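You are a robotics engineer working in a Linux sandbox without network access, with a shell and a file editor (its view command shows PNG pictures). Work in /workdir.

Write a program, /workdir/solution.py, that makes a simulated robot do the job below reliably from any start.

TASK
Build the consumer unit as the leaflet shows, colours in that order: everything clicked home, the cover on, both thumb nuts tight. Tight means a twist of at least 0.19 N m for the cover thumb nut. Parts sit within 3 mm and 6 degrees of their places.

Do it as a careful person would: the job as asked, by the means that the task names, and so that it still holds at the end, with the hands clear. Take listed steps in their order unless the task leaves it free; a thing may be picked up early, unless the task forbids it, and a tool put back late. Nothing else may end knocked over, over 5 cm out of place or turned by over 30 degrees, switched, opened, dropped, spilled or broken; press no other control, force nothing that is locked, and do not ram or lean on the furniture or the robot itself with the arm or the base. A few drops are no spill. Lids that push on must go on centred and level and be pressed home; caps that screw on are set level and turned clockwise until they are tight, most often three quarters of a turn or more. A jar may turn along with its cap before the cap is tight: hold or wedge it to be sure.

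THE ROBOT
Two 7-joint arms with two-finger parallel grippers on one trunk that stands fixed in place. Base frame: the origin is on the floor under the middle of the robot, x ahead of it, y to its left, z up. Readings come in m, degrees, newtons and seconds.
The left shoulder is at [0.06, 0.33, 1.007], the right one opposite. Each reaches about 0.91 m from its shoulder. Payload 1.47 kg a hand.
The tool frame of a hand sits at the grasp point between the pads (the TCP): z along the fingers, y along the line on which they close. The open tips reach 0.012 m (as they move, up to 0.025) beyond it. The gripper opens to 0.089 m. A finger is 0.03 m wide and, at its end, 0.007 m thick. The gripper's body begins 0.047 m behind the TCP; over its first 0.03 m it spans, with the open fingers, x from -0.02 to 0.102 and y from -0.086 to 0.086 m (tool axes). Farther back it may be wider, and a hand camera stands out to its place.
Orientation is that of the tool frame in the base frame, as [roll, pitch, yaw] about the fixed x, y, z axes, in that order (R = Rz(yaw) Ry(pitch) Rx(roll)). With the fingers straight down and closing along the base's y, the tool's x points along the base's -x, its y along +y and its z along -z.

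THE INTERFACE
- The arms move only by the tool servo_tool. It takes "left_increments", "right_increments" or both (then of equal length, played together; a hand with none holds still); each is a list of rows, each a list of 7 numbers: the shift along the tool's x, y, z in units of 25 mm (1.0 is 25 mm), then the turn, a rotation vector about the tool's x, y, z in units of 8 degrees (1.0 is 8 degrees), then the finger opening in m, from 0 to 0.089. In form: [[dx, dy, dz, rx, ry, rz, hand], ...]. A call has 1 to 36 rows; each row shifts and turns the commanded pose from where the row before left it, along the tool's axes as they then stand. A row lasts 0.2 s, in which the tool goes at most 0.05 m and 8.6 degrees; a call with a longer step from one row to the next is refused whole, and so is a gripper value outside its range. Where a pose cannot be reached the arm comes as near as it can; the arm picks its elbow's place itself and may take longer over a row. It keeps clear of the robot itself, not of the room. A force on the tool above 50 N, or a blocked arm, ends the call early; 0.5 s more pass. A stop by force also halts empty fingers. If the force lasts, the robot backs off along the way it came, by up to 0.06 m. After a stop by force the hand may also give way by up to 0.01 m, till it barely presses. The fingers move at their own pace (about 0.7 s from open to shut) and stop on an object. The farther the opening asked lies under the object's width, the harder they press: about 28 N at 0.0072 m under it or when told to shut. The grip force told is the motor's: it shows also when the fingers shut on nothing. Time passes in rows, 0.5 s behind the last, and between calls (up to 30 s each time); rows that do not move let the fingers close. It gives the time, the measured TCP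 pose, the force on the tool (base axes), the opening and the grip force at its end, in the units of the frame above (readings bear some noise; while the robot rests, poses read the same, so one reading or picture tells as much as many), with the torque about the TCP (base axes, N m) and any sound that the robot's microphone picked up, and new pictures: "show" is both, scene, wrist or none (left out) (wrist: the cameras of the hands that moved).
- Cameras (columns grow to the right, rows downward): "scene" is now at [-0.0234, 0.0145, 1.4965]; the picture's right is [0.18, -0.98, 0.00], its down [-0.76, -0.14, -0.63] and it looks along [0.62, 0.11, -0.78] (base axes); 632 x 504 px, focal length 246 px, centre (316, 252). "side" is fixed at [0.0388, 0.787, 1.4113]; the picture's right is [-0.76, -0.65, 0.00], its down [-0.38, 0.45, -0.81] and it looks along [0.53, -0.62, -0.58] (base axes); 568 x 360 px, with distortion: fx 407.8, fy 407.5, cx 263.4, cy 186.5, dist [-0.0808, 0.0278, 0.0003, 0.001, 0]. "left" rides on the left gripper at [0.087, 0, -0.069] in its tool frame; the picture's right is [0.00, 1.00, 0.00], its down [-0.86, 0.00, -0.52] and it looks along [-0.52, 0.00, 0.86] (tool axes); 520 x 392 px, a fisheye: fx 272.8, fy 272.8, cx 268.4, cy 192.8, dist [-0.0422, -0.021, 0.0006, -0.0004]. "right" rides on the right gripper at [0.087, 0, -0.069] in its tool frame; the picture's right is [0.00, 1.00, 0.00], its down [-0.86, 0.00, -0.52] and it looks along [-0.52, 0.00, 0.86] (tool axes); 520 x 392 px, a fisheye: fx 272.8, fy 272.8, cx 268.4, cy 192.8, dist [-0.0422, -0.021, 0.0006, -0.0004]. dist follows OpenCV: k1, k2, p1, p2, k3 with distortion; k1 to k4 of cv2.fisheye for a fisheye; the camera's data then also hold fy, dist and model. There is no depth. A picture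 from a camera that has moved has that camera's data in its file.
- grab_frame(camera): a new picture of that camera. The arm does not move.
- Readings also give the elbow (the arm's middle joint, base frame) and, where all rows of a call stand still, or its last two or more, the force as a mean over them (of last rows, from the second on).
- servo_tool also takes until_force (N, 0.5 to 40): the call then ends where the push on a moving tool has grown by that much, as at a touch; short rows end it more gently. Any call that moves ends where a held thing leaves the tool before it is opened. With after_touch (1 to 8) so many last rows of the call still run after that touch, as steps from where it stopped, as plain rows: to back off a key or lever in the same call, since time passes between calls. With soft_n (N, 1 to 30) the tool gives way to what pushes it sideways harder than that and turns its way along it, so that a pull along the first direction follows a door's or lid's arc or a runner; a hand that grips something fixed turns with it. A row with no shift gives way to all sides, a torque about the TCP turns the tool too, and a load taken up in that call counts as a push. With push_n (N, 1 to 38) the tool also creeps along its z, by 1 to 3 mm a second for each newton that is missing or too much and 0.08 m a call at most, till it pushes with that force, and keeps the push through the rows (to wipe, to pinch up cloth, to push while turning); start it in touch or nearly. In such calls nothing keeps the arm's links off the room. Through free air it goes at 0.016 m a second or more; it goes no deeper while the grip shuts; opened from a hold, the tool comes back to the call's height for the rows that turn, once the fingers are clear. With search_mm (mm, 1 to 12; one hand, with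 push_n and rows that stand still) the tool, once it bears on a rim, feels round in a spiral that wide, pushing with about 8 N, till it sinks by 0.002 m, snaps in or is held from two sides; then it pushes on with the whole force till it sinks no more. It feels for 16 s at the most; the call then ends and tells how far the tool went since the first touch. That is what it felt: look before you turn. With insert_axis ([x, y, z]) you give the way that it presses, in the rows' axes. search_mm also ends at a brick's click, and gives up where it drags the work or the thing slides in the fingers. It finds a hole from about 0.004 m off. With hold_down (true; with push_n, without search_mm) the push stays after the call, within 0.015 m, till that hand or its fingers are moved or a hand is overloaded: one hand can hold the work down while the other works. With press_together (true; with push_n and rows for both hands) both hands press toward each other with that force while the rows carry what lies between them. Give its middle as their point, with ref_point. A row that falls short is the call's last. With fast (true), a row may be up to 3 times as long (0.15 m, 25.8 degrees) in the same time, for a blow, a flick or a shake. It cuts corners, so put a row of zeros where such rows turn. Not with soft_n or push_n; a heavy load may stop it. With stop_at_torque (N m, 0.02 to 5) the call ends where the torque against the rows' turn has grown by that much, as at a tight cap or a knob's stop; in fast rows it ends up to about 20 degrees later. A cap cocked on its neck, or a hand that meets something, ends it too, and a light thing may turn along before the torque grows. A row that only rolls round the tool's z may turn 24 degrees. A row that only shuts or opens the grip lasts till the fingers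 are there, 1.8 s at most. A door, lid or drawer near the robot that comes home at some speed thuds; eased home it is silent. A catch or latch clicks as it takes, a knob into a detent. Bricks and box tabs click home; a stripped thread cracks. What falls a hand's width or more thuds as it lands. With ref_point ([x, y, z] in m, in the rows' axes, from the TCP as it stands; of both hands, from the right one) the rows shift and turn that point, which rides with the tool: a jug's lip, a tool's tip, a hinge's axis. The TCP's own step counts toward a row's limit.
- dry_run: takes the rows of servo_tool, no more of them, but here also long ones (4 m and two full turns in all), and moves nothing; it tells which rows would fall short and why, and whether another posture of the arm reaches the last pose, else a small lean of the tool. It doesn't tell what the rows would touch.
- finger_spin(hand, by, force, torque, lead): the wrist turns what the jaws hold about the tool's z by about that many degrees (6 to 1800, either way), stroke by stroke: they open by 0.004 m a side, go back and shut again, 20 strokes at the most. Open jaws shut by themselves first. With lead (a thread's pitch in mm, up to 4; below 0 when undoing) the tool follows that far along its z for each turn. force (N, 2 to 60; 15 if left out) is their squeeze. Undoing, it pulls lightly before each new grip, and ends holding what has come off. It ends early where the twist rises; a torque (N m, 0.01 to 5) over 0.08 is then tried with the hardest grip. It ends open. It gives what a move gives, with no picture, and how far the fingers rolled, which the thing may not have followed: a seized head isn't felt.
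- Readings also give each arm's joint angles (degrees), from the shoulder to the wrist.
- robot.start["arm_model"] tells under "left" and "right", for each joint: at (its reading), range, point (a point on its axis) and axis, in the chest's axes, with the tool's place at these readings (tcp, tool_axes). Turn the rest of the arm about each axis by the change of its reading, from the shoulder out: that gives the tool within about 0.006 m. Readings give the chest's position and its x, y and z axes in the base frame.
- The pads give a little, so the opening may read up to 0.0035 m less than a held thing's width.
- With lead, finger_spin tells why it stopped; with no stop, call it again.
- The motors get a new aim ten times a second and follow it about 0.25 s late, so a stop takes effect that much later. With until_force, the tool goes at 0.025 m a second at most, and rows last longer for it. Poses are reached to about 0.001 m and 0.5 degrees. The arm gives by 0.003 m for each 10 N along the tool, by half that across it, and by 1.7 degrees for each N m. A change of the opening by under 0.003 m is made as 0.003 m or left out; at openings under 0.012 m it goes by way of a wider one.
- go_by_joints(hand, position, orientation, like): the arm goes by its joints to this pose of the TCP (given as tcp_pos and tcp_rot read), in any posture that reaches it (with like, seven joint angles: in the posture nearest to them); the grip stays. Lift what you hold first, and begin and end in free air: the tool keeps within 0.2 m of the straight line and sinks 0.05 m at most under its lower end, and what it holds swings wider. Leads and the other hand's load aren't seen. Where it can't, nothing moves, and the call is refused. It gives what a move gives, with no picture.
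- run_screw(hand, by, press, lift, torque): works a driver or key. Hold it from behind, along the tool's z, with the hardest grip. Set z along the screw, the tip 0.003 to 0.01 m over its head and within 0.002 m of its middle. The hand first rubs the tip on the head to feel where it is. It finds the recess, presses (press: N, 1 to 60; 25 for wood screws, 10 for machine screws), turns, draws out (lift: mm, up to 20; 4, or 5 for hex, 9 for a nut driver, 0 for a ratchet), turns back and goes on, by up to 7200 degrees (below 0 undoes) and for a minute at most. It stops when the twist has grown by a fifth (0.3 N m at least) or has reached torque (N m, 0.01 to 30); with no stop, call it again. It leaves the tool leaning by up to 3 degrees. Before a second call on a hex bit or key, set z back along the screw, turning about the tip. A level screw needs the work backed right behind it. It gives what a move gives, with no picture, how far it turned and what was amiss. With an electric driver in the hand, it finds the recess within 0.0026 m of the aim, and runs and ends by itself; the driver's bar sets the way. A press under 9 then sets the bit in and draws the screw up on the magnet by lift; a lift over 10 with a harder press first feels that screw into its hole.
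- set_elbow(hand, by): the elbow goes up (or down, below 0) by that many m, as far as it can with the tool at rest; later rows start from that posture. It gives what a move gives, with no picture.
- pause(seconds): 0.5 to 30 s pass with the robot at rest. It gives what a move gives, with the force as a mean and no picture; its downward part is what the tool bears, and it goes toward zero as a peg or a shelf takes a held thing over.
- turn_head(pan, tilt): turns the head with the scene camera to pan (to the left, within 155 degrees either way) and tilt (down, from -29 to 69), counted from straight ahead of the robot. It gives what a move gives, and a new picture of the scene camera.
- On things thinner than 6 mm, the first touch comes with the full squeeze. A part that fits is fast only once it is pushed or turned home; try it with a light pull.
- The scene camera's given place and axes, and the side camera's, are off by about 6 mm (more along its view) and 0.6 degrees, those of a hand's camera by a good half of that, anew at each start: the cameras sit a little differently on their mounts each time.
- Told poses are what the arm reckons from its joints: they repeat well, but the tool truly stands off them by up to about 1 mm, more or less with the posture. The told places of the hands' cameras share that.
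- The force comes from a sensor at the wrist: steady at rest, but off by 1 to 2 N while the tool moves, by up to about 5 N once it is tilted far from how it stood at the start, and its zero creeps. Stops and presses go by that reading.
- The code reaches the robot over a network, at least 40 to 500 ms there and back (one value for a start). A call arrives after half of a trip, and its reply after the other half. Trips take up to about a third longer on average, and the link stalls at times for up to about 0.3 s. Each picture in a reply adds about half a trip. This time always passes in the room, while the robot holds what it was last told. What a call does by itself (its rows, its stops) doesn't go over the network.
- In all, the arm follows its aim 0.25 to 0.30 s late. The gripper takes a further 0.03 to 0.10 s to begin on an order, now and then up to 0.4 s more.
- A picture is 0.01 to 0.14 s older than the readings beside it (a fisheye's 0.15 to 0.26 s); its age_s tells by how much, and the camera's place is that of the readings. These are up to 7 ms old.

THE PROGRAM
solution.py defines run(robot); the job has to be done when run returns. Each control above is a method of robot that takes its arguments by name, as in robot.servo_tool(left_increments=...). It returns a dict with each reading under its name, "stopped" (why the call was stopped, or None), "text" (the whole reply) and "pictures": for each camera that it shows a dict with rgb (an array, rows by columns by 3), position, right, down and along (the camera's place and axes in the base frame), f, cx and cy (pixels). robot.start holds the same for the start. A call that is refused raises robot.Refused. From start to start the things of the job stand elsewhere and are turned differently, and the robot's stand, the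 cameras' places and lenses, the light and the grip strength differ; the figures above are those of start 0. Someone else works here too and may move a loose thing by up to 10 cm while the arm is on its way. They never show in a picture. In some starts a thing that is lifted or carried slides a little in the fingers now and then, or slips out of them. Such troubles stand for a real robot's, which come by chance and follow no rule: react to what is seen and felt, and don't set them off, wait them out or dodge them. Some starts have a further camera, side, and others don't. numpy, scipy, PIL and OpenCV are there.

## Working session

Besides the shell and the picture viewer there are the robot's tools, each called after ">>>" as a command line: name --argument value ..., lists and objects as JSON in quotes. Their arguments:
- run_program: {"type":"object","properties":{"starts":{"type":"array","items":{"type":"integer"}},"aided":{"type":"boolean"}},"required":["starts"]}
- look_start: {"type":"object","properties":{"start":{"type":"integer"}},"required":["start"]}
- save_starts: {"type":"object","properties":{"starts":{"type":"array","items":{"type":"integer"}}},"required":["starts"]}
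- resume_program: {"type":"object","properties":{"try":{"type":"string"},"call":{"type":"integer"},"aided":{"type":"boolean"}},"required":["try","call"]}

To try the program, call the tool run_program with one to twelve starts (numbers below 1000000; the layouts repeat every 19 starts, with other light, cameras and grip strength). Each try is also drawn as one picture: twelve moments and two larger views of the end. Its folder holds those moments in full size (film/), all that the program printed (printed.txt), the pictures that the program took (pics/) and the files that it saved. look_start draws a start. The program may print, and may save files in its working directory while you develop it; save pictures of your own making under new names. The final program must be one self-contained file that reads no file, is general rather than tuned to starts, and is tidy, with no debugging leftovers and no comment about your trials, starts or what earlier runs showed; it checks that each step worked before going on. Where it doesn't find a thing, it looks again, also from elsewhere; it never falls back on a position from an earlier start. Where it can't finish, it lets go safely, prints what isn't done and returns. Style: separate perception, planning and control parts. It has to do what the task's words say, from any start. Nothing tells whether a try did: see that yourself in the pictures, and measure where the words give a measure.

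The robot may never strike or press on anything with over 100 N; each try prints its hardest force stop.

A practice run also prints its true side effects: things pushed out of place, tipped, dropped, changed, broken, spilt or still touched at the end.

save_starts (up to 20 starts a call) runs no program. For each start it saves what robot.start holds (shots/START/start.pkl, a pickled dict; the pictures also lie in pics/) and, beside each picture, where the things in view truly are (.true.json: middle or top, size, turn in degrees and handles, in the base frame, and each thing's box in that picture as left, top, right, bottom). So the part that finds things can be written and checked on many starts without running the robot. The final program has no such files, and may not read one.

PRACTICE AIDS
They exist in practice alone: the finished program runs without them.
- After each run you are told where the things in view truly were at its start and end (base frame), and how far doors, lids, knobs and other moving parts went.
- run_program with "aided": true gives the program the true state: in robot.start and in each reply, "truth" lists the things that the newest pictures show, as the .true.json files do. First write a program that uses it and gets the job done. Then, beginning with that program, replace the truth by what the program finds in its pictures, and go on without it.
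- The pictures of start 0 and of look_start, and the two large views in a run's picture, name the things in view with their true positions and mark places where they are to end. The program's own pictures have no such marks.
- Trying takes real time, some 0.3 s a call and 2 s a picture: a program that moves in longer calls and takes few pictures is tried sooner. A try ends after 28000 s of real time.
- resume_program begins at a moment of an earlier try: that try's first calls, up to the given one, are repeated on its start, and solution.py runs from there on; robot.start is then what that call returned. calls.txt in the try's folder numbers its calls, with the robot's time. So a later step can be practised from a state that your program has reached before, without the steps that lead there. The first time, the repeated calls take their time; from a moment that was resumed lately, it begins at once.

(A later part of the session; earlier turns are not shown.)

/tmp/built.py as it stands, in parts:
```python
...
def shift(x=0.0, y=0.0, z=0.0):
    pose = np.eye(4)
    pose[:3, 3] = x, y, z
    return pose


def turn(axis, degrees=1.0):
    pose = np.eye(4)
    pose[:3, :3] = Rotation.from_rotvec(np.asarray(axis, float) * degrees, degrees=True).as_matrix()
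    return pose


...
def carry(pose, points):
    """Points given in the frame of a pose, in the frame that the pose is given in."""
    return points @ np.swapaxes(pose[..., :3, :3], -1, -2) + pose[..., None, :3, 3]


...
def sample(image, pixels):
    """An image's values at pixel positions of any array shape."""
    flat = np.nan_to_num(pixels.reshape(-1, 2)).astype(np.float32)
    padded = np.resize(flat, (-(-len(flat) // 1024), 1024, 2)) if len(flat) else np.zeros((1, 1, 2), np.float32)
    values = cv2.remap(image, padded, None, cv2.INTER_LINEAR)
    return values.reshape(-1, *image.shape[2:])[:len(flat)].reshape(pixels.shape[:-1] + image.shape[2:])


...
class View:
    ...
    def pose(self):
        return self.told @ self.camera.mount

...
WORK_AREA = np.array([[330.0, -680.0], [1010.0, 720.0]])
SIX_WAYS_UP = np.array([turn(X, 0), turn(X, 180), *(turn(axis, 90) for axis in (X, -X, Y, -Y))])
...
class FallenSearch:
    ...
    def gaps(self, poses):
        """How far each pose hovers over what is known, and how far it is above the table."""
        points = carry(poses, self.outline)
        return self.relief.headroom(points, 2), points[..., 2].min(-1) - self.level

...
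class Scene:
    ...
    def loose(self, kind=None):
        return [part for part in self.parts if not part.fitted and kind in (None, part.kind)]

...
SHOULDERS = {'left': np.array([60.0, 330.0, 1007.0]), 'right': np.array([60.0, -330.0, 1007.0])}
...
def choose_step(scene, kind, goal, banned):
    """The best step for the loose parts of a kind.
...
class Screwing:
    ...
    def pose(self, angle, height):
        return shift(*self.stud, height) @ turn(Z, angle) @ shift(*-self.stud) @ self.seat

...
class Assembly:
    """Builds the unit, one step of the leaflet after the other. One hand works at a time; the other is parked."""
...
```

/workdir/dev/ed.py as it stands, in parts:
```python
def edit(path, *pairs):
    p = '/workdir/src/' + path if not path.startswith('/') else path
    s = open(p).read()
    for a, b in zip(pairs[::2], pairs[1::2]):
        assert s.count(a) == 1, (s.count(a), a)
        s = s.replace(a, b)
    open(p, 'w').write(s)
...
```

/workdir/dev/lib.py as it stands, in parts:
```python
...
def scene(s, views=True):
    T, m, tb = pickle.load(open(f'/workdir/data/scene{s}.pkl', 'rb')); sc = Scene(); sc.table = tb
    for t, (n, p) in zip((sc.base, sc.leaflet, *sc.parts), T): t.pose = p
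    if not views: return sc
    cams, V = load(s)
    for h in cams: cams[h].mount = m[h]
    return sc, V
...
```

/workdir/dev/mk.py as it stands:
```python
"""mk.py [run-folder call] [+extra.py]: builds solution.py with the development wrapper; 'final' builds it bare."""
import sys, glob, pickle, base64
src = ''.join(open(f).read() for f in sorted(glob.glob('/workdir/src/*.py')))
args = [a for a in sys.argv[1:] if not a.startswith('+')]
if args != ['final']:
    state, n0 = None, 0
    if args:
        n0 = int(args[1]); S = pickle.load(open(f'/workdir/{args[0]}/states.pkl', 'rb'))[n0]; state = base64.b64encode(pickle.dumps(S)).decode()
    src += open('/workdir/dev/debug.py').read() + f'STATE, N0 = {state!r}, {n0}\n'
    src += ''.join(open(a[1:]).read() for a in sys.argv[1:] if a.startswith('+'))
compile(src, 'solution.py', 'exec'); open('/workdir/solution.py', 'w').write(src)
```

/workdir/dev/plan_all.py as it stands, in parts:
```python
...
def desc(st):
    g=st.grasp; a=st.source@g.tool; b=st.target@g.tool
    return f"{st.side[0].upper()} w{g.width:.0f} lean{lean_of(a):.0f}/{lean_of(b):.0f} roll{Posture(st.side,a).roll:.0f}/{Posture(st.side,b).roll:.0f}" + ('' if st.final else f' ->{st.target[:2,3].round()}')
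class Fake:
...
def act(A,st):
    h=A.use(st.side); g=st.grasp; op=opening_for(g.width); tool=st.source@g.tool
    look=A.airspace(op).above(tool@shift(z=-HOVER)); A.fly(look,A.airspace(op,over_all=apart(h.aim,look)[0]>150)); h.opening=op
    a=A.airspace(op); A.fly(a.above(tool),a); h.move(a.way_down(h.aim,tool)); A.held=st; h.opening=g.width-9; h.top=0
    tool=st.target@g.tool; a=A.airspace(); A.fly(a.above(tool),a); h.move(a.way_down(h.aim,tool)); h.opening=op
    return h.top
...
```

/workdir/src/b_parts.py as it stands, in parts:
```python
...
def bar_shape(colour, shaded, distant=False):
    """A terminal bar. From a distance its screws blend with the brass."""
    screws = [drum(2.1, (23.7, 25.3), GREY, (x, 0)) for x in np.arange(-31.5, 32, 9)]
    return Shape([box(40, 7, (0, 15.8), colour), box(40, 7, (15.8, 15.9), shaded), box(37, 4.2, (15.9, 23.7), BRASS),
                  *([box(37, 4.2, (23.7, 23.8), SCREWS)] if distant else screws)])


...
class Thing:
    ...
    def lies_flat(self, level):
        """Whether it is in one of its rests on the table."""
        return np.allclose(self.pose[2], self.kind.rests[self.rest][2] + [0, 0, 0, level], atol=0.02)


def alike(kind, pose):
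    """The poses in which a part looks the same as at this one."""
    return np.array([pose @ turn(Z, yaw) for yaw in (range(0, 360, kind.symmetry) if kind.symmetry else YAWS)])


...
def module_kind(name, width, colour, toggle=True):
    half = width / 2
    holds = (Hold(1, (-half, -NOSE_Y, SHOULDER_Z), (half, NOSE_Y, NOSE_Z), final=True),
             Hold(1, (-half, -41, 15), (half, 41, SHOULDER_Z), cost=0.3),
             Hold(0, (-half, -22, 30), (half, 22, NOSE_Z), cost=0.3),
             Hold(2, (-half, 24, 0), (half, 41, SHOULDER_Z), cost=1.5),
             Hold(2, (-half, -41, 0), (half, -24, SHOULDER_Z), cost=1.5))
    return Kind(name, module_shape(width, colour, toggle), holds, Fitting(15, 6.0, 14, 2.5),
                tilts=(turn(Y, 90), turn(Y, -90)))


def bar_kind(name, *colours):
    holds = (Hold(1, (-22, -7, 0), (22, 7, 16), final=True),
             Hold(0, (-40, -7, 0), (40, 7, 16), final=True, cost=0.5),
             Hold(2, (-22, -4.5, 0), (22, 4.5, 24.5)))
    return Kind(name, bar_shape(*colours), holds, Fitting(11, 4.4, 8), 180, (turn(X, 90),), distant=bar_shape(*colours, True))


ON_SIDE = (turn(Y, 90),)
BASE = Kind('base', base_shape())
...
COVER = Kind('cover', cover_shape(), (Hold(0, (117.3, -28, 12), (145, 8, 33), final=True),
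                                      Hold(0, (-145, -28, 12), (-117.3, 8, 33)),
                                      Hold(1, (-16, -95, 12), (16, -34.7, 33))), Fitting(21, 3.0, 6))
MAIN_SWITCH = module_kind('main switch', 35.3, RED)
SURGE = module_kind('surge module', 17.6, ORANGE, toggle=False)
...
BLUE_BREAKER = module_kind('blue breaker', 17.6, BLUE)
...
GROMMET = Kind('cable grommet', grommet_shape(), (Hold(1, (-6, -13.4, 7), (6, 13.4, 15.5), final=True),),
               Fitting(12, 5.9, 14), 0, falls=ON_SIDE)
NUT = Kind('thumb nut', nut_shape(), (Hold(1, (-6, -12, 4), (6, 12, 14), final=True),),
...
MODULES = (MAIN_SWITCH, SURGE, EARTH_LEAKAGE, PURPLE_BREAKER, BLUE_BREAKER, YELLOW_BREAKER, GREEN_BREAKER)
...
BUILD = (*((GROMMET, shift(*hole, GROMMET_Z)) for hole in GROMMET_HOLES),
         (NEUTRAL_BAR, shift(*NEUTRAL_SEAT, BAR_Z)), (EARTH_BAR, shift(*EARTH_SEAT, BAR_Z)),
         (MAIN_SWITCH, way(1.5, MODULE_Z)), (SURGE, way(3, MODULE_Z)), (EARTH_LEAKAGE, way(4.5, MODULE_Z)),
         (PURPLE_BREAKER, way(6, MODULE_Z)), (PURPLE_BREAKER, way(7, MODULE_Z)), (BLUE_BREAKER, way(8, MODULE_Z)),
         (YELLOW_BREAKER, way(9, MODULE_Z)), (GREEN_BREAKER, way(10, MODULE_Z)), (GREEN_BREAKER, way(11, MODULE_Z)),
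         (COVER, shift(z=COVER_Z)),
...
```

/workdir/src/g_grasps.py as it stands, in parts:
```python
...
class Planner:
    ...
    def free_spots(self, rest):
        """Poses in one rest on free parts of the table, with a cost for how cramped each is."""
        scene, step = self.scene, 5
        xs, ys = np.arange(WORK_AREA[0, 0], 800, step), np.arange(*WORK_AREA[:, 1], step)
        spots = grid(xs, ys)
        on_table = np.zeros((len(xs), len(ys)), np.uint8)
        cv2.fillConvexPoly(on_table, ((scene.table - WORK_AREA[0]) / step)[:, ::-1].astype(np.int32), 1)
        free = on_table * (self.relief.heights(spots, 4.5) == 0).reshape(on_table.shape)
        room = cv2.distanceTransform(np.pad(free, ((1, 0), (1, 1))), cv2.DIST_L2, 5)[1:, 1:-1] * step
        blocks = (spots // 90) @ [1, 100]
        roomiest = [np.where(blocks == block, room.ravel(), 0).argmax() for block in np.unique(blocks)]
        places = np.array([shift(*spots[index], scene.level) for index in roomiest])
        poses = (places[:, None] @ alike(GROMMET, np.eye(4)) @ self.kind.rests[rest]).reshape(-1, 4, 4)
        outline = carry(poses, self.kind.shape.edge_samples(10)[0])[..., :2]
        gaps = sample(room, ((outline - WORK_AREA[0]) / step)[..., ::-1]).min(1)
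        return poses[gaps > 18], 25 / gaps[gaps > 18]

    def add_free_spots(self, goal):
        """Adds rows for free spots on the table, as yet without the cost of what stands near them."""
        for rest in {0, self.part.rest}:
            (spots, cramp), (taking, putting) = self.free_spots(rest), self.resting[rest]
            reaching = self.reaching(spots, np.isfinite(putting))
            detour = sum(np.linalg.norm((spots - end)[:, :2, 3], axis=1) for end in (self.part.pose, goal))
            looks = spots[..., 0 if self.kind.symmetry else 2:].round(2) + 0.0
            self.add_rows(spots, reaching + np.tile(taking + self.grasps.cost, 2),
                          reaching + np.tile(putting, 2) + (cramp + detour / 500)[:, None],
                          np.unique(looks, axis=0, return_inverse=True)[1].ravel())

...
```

```bash
cd /workdir && export OMP_NUM_THREADS=1 OPENBLAS_NUM_THREADS=1; cat > dev/plan_flip.py <<'E'
"""plan_flip.py layout: plans for parts that lie any way up on the table"""
exec(open('dev/plan_all.py').read().split("for s in map")[0])
s=int(sys.argv[1])
for kind,place in dict(BUILD).items():
  if kind in (COVER,) or (kind in MODULES and kind not in (MAIN_SWITCH, SURGE, BLUE_BREAKER)): continue
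  for name,tilt in zip(('up','down','x+','x-','y+','y-'),SIX_WAYS_UP):
    sc=scene(s,False); t=time.time()
    A=Assembly.__new__(Assembly); A.scene=sc; A.hands={h:Fake(h) for h in SHOULDERS}; A.hand=A.held=None
    # everything before is fitted
    for k,pl in BUILD:
        if k is kind: break
        q=sc.loose(k)[0]; q.pose=sc.base.pose@pl; q.fitted=True
    p=sc.loose(kind)[0]
    for o in sc.loose(kind)[1:]: o.fitted=True
    c=p.centre; T=turn(Z,37)@tilt; pts=carry(T,kind.shape.corners); m=carry(T,kind.shape.centre)[0]
    p.pose=shift(c[0]-m[0],c[1]-m[1],sc.level-pts[:,2].min())@T
    rests=np.array(kind.rests); p.pose=max(alike(kind,p.pose),key=lambda twin:(rests[:,2,:3]@twin[2,:3]).max())
    line=[f'flat={p.lies_flat(sc.level)}']; goal=sc.base.pose@place
    for k in range(7):
        st=choose_step(sc,kind,goal,[])
        if not st: line.append('NO PLAN'); break
        line.append(('' if st.part.kind is kind else f'[{st.part.kind.name}] ')+desc(st).split(' roll')[0])
        try: act(A,st)
        except Trouble as e: line.append(f'TROUBLE {e}'); A.hands={h:Fake(h) for h in SHOULDERS}; A.hand=None
        A.held=None; st.part.pose=st.target
        if st.final: break
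    print(f'{kind.name[:9]:9} {name:4} t{time.time()-t:.0f}',' | '.join(line),flush=True)
E
(timeout 560 python dev/plan_all.py 50 0 4 7 9 13 > /tmp/pa.txt 2>&1 & timeout 560 python dev/plan_flip.py 5 > /tmp/pf.txt 2>&1; wait); cat /tmp/pa.txt /tmp/pf.txt
```

```text
layout 0 steps 29 time 76
layout 4 steps 25 time 49
  cover     (0, array([775., 353.])) c99.0 t0.5 L w28 lean20/20 roll-127/52 | HIGH 1153
layout 7 steps 24 time 57
layout 9 steps 28 time 75
layout 13 steps 28 time 70
cable gro up   t3 flat=True | L w27 lean30/30 | L w27 lean0/0
cable gro down t7 flat=False | L w27 lean30/60 | L w27 lean30/60 | L w27 lean0/0
cable gro x+   t8 flat=True | L w27 lean25/20 | L w27 lean30/60 | L w27 lean0/0
cable gro x-   t5 flat=True | L w27 lean61/30 | L w27 lean0/0
cable gro y+   t8 flat=True | L w27 lean25/20 | L w27 lean30/60 | L w27 lean0/0
cable gro y-   t8 flat=True | L w27 lean25/20 | L w27 lean60/30 | L w27 lean0/0
neutral b up   t1 flat=True | L w14 lean0/0
neutral b down t13 flat=False | L w80 lean30/60 | L w80 lean30/60 | L w14 lean0/0
neutral b x+   t5 flat=True | L w80 lean30/60 | L w14 lean0/0
neutral b x-   t8 flat=True | L w24 lean10/10 | L w80 lean60/30 | L w14 lean0/0
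neutral b y+   t6 flat=False | L w14 lean45/45 | L w14 lean0/0
neutral b y-   t0 flat=False | NO PLAN
earth bar up   t1 flat=True | L w14 lean0/0
earth bar down t0 flat=False | NO PLAN
earth bar x+   t8 flat=True | L w24 lean0/0 | L w80 lean60/30 | L w14 lean0/0
earth bar x-   t8 flat=True | R w24 lean0/0 | L w80 lean60/30 | L w14 lean0/0
earth bar y+   t3 flat=False | L w14 lean30/60 | L w14 lean0/0
earth bar y-   t3 flat=False | L w14 lean45/45 | L w14 lean0/0
main swit up   t5 flat=True | R w45 lean0/0 | L w45 lean0/0
main swit down t24 flat=False | [purple breaker] R w45 lean0/0 | R w82 lean30/60 | L w82 lean30/60 | L w45 lean0/0
main swit x+   t30 flat=False | NO PLAN
main swit x-   t7 flat=False | L w35 lean45/45 | L w45 lean0/0
main swit y+   t10 flat=True | R w45 lean10/10 | R w45 lean30/60 | L w45 lean0/0
main swit y-   t9 flat=True | R w82 lean10/10 | R w45 lean60/30
surge mod up   t6 flat=True | R w45 lean10/10 | L w45 lean0/0
surge mod down t16 flat=False | R w82 lean45/45 | L w82 lean30/60 | L w45 lean0/0
surge mod x+   t37 flat=False | NO PLAN
surge mod x-   t8 flat=False | R w18 lean45/45 | L w45 lean0/0
surge mod y+   t10 flat=True | R w82 lean10/10 | R w45 lean45/45 | L w45 lean0/0
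surge mod y-   t5 flat=True | R w45 lean60/30
blue brea up   t1 flat=True | R w45 lean0/0
blue brea down t20 flat=False | R w82 lean60/30 | R w45 lean45/45 | L w45 lean0/0
blue brea x+   t46 flat=False | NO PLAN
blue brea x-   t10 flat=False | R w18 lean45/45 | L w45 lean0/0
blue brea y+   t13 flat=True | R w82 lean0/0 | R w45 lean45/45 | L w45 lean0/0
blue brea y-   t6 flat=True | R w45 lean60/30
thumb nut up   t1 flat=True | R w24 lean10/10
thumb nut down t0 flat=False | NO PLAN
thumb nut x+   t5 flat=True | R w24 lean64/60 | R w24 lean10/10
thumb nut x-   t5 flat=True | R w24 lean64/60 | R w24 lean10/10
thumb nut y+   t9 flat=True | L w24 lean30/0 | TROUBLE there is no way through the air | L w24 lean30/60 | R w24 lean10/10
thumb nut y-   t5 flat=True | L w24 lean30/60 | R w24 lean10/10
blanking  up   t1 flat=True | R w27 lean0/0
blanking  down t0 flat=False | NO PLAN
blanking  x+   t3 flat=False | R w17 lean30/60 | R w27 lean0/0
blanking  x-   t3 flat=False | R w17 lean30/60 | R w27 lean0/0
blanking  y+   t5 flat=True | R w27 lean0/0 | R w27 lean60/30 | R w27 lean0/0
blanking  y-   t2 flat=True | R w27 lean60/30 | R w27 lean0/0
```

```bash
cd /workdir && python - <<'E'
import sys; sys.path.insert(0,'dev')
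from ed import *
edit('b_parts.py', "tilts=(turn(Y, 90), turn(Y, -90)))", "tilts=(turn(Y, 90), turn(Y, -90)), falls=(turn(X, 90), turn(X, -90)))",
 "180, (turn(X, 90),), distant=bar_shape(*colours, True))", "180,\n                tilts=(turn(X, 90),), falls=(turn(X, 180),), distant=bar_shape(*colours, True))",
 "ON_SIDE = (turn(Y, 90),)", "TUMBLED = (turn(Y, 90), turn(Y, 180))")
s=open('src/b_parts.py').read().replace('falls=ON_SIDE','falls=TUMBLED'); open('src/b_parts.py','w').write(s)
edit('g_grasps.py', "for rest in {0, self.part.rest}:", "upside_down = self.part.pose[2, 2] < -0.5\n        for rest in {0, self.part.rest, int(upside_down)}:",
"""        room = cv2.distanceTransform(np.pad(free, ((1, 0), (1, 1))), cv2.DIST_L2, 5)[1:, 1:-1] * step
""", """        room, inland = (cv2.distanceTransform(np.pad(mask, ((1, 0), (1, 1))), cv2.DIST_L2, 5)[1:, 1:-1] * step
                        for mask in (free, on_table))
""",
"""        gaps = sample(room, ((outline - WORK_AREA[0]) / step)[..., ::-1]).min(1)
        return poses[gaps > 18], 25 / gaps[gaps > 18]
""", """        gaps, brink = (sample(image, ((outline - WORK_AREA[0]) / step)[..., ::-1]).min(1) for image in (room, inland))
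        return poses[gaps > 18], (25 / np.maximum(gaps, 18) + np.maximum(80 - brink, 0) / 40)[gaps > 18]
""", "with a cost for how cramped each is.", "with a cost for how cramped and near the edge each is.")
E
export OMP_NUM_THREADS=1 OPENBLAS_NUM_THREADS=1; (timeout 570 python dev/plan_all.py 50 0 1 2 3 > /tmp/pa.txt 2>&1 & timeout 570 python dev/plan_flip.py 5 > /tmp/pf.txt 2>&1; wait); cat /tmp/pa.txt /tmp/pf.txt
```

```text
layout 0 steps 29 time 82
layout 1 steps 25 time 57
layout 2 steps 26 time 70
layout 3 steps 26 time 65
cable gro up   t3 flat=True | L w27 lean30/30 | L w27 lean0/0
cable gro down t8 flat=True | L w27 lean30/60 | L w27 lean30/60 | L w27 lean0/0
cable gro x+   t8 flat=True | L w27 lean25/20 | L w27 lean33/60 | L w27 lean0/0
cable gro x-   t4 flat=True | L w27 lean61/30 | L w27 lean0/0
cable gro y+   t8 flat=True | L w27 lean25/20 | L w27 lean33/60 | L w27 lean0/0
cable gro y-   t8 flat=True | L w27 lean25/20 | L w27 lean60/30 | L w27 lean0/0
neutral b up   t1 flat=True | L w14 lean0/0
neutral b down t15 flat=True | L w80 lean30/60 | L w80 lean30/60 | L w14 lean0/0
neutral b x+   t5 flat=True | L w80 lean30/60 | L w14 lean0/0
neutral b x-   t10 flat=True | L w24 lean10/10 | L w80 lean60/30 | L w14 lean0/0
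neutral b y+   t6 flat=False | L w14 lean45/45 | L w14 lean0/0
neutral b y-   t28 flat=False | NO PLAN
earth bar up   t1 flat=True | L w14 lean0/0
earth bar down t26 flat=True | L w14 lean0/0 | L w80 lean60/30 | L w80 lean60/30 | L w14 lean0/0
earth bar x+   t9 flat=True | L w24 lean0/0 | L w80 lean60/30 | L w14 lean0/0
earth bar x-   t9 flat=True | R w24 lean0/0 | L w80 lean60/30 | L w14 lean0/0
earth bar y+   t3 flat=False | L w14 lean45/45 | L w14 lean0/0
earth bar y-   t3 flat=False | R w14 lean60/30 | L w14 lean0/0
main swit up   t6 flat=True | R w35 lean10/10 | L w45 lean0/0
main swit down t55 flat=False | [purple breaker] R w45 lean0/0 | R w82 lean30/60 | L w82 lean30/60 | L w45 lean0/0
main swit x+   t11 flat=True | R w35 lean0/0 | L w35 lean45/45 | L w45 lean0/0
main swit x-   t5 flat=True | L w35 lean45/45 | L w45 lean0/0
main swit y+   t10 flat=True | R w45 lean10/10 | R w45 lean30/60 | L w45 lean0/0
main swit y-   t10 flat=True | R w82 lean10/10 | R w45 lean60/30
surge mod up   t7 flat=True | R w18 lean10/10 | L w45 lean0/0
surge mod down t20 flat=False | R w82 lean60/30 | R w45 lean45/45 | L w45 lean0/0
surge mod x+   t14 flat=True | R w18 lean10/10 | R w18 lean45/45 | L w45 lean0/0
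surge mod x-   t7 flat=True | R w18 lean45/45 | L w45 lean0/0
surge mod y+   t11 flat=True | R w82 lean10/10 | R w45 lean45/45 | L w45 lean0/0
surge mod y-   t5 flat=True | R w45 lean60/30
blue brea up   t2 flat=True | R w45 lean0/0
blue brea down t28 flat=False | R w82 lean60/30 | R w45 lean45/45 | L w45 lean0/0
blue brea x+   t16 flat=True | R w18 lean0/0 | R w18 lean45/45 | R w45 lean0/0
blue brea x-   t9 flat=True | R w18 lean45/45 | L w45 lean0/0
blue brea y+   t15 flat=True | R w82 lean0/0 | R w45 lean45/45 | L w45 lean0/0
blue brea y-   t7 flat=True | R w45 lean60/30
thumb nut up   t1 flat=True | R w24 lean10/10
thumb nut down t10 flat=True | R w24 lean60/30 | R w24 lean30/60 | R w24 lean10/10
thumb nut x+   t5 flat=True | R w24 lean64/60 | R w24 lean10/10
thumb nut x-   t5 flat=True | R w24 lean64/60 | R w24 lean10/10
thumb nut y+   t10 flat=True | L w24 lean30/0 | TROUBLE there is no way through the air | L w24 lean30/60 | R w24 lean10/10
thumb nut y-   t5 flat=True | L w24 lean30/60 | R w24 lean10/10
blanking  up   t1 flat=True | R w27 lean0/0
blanking  down t5 flat=True | R w51 lean60/30 | R w27 lean60/30 | R w27 lean0/0
blanking  x+   t4 flat=False | R w17 lean30/60 | R w27 lean0/0
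blanking  x-   t4 flat=False | R w17 lean30/60 | R w27 lean0/0
blanking  y+   t5 flat=True | R w27 lean0/0 | R w27 lean60/30 | R w27 lean0/0
blanking  y-   t3 flat=True | R w27 lean60/30 | R w27 lean0/0
```

```bash
cd /workdir && python dev/mk.py && rm -rf src_025 && cp -r src src_025
```

```text
(no output)
```

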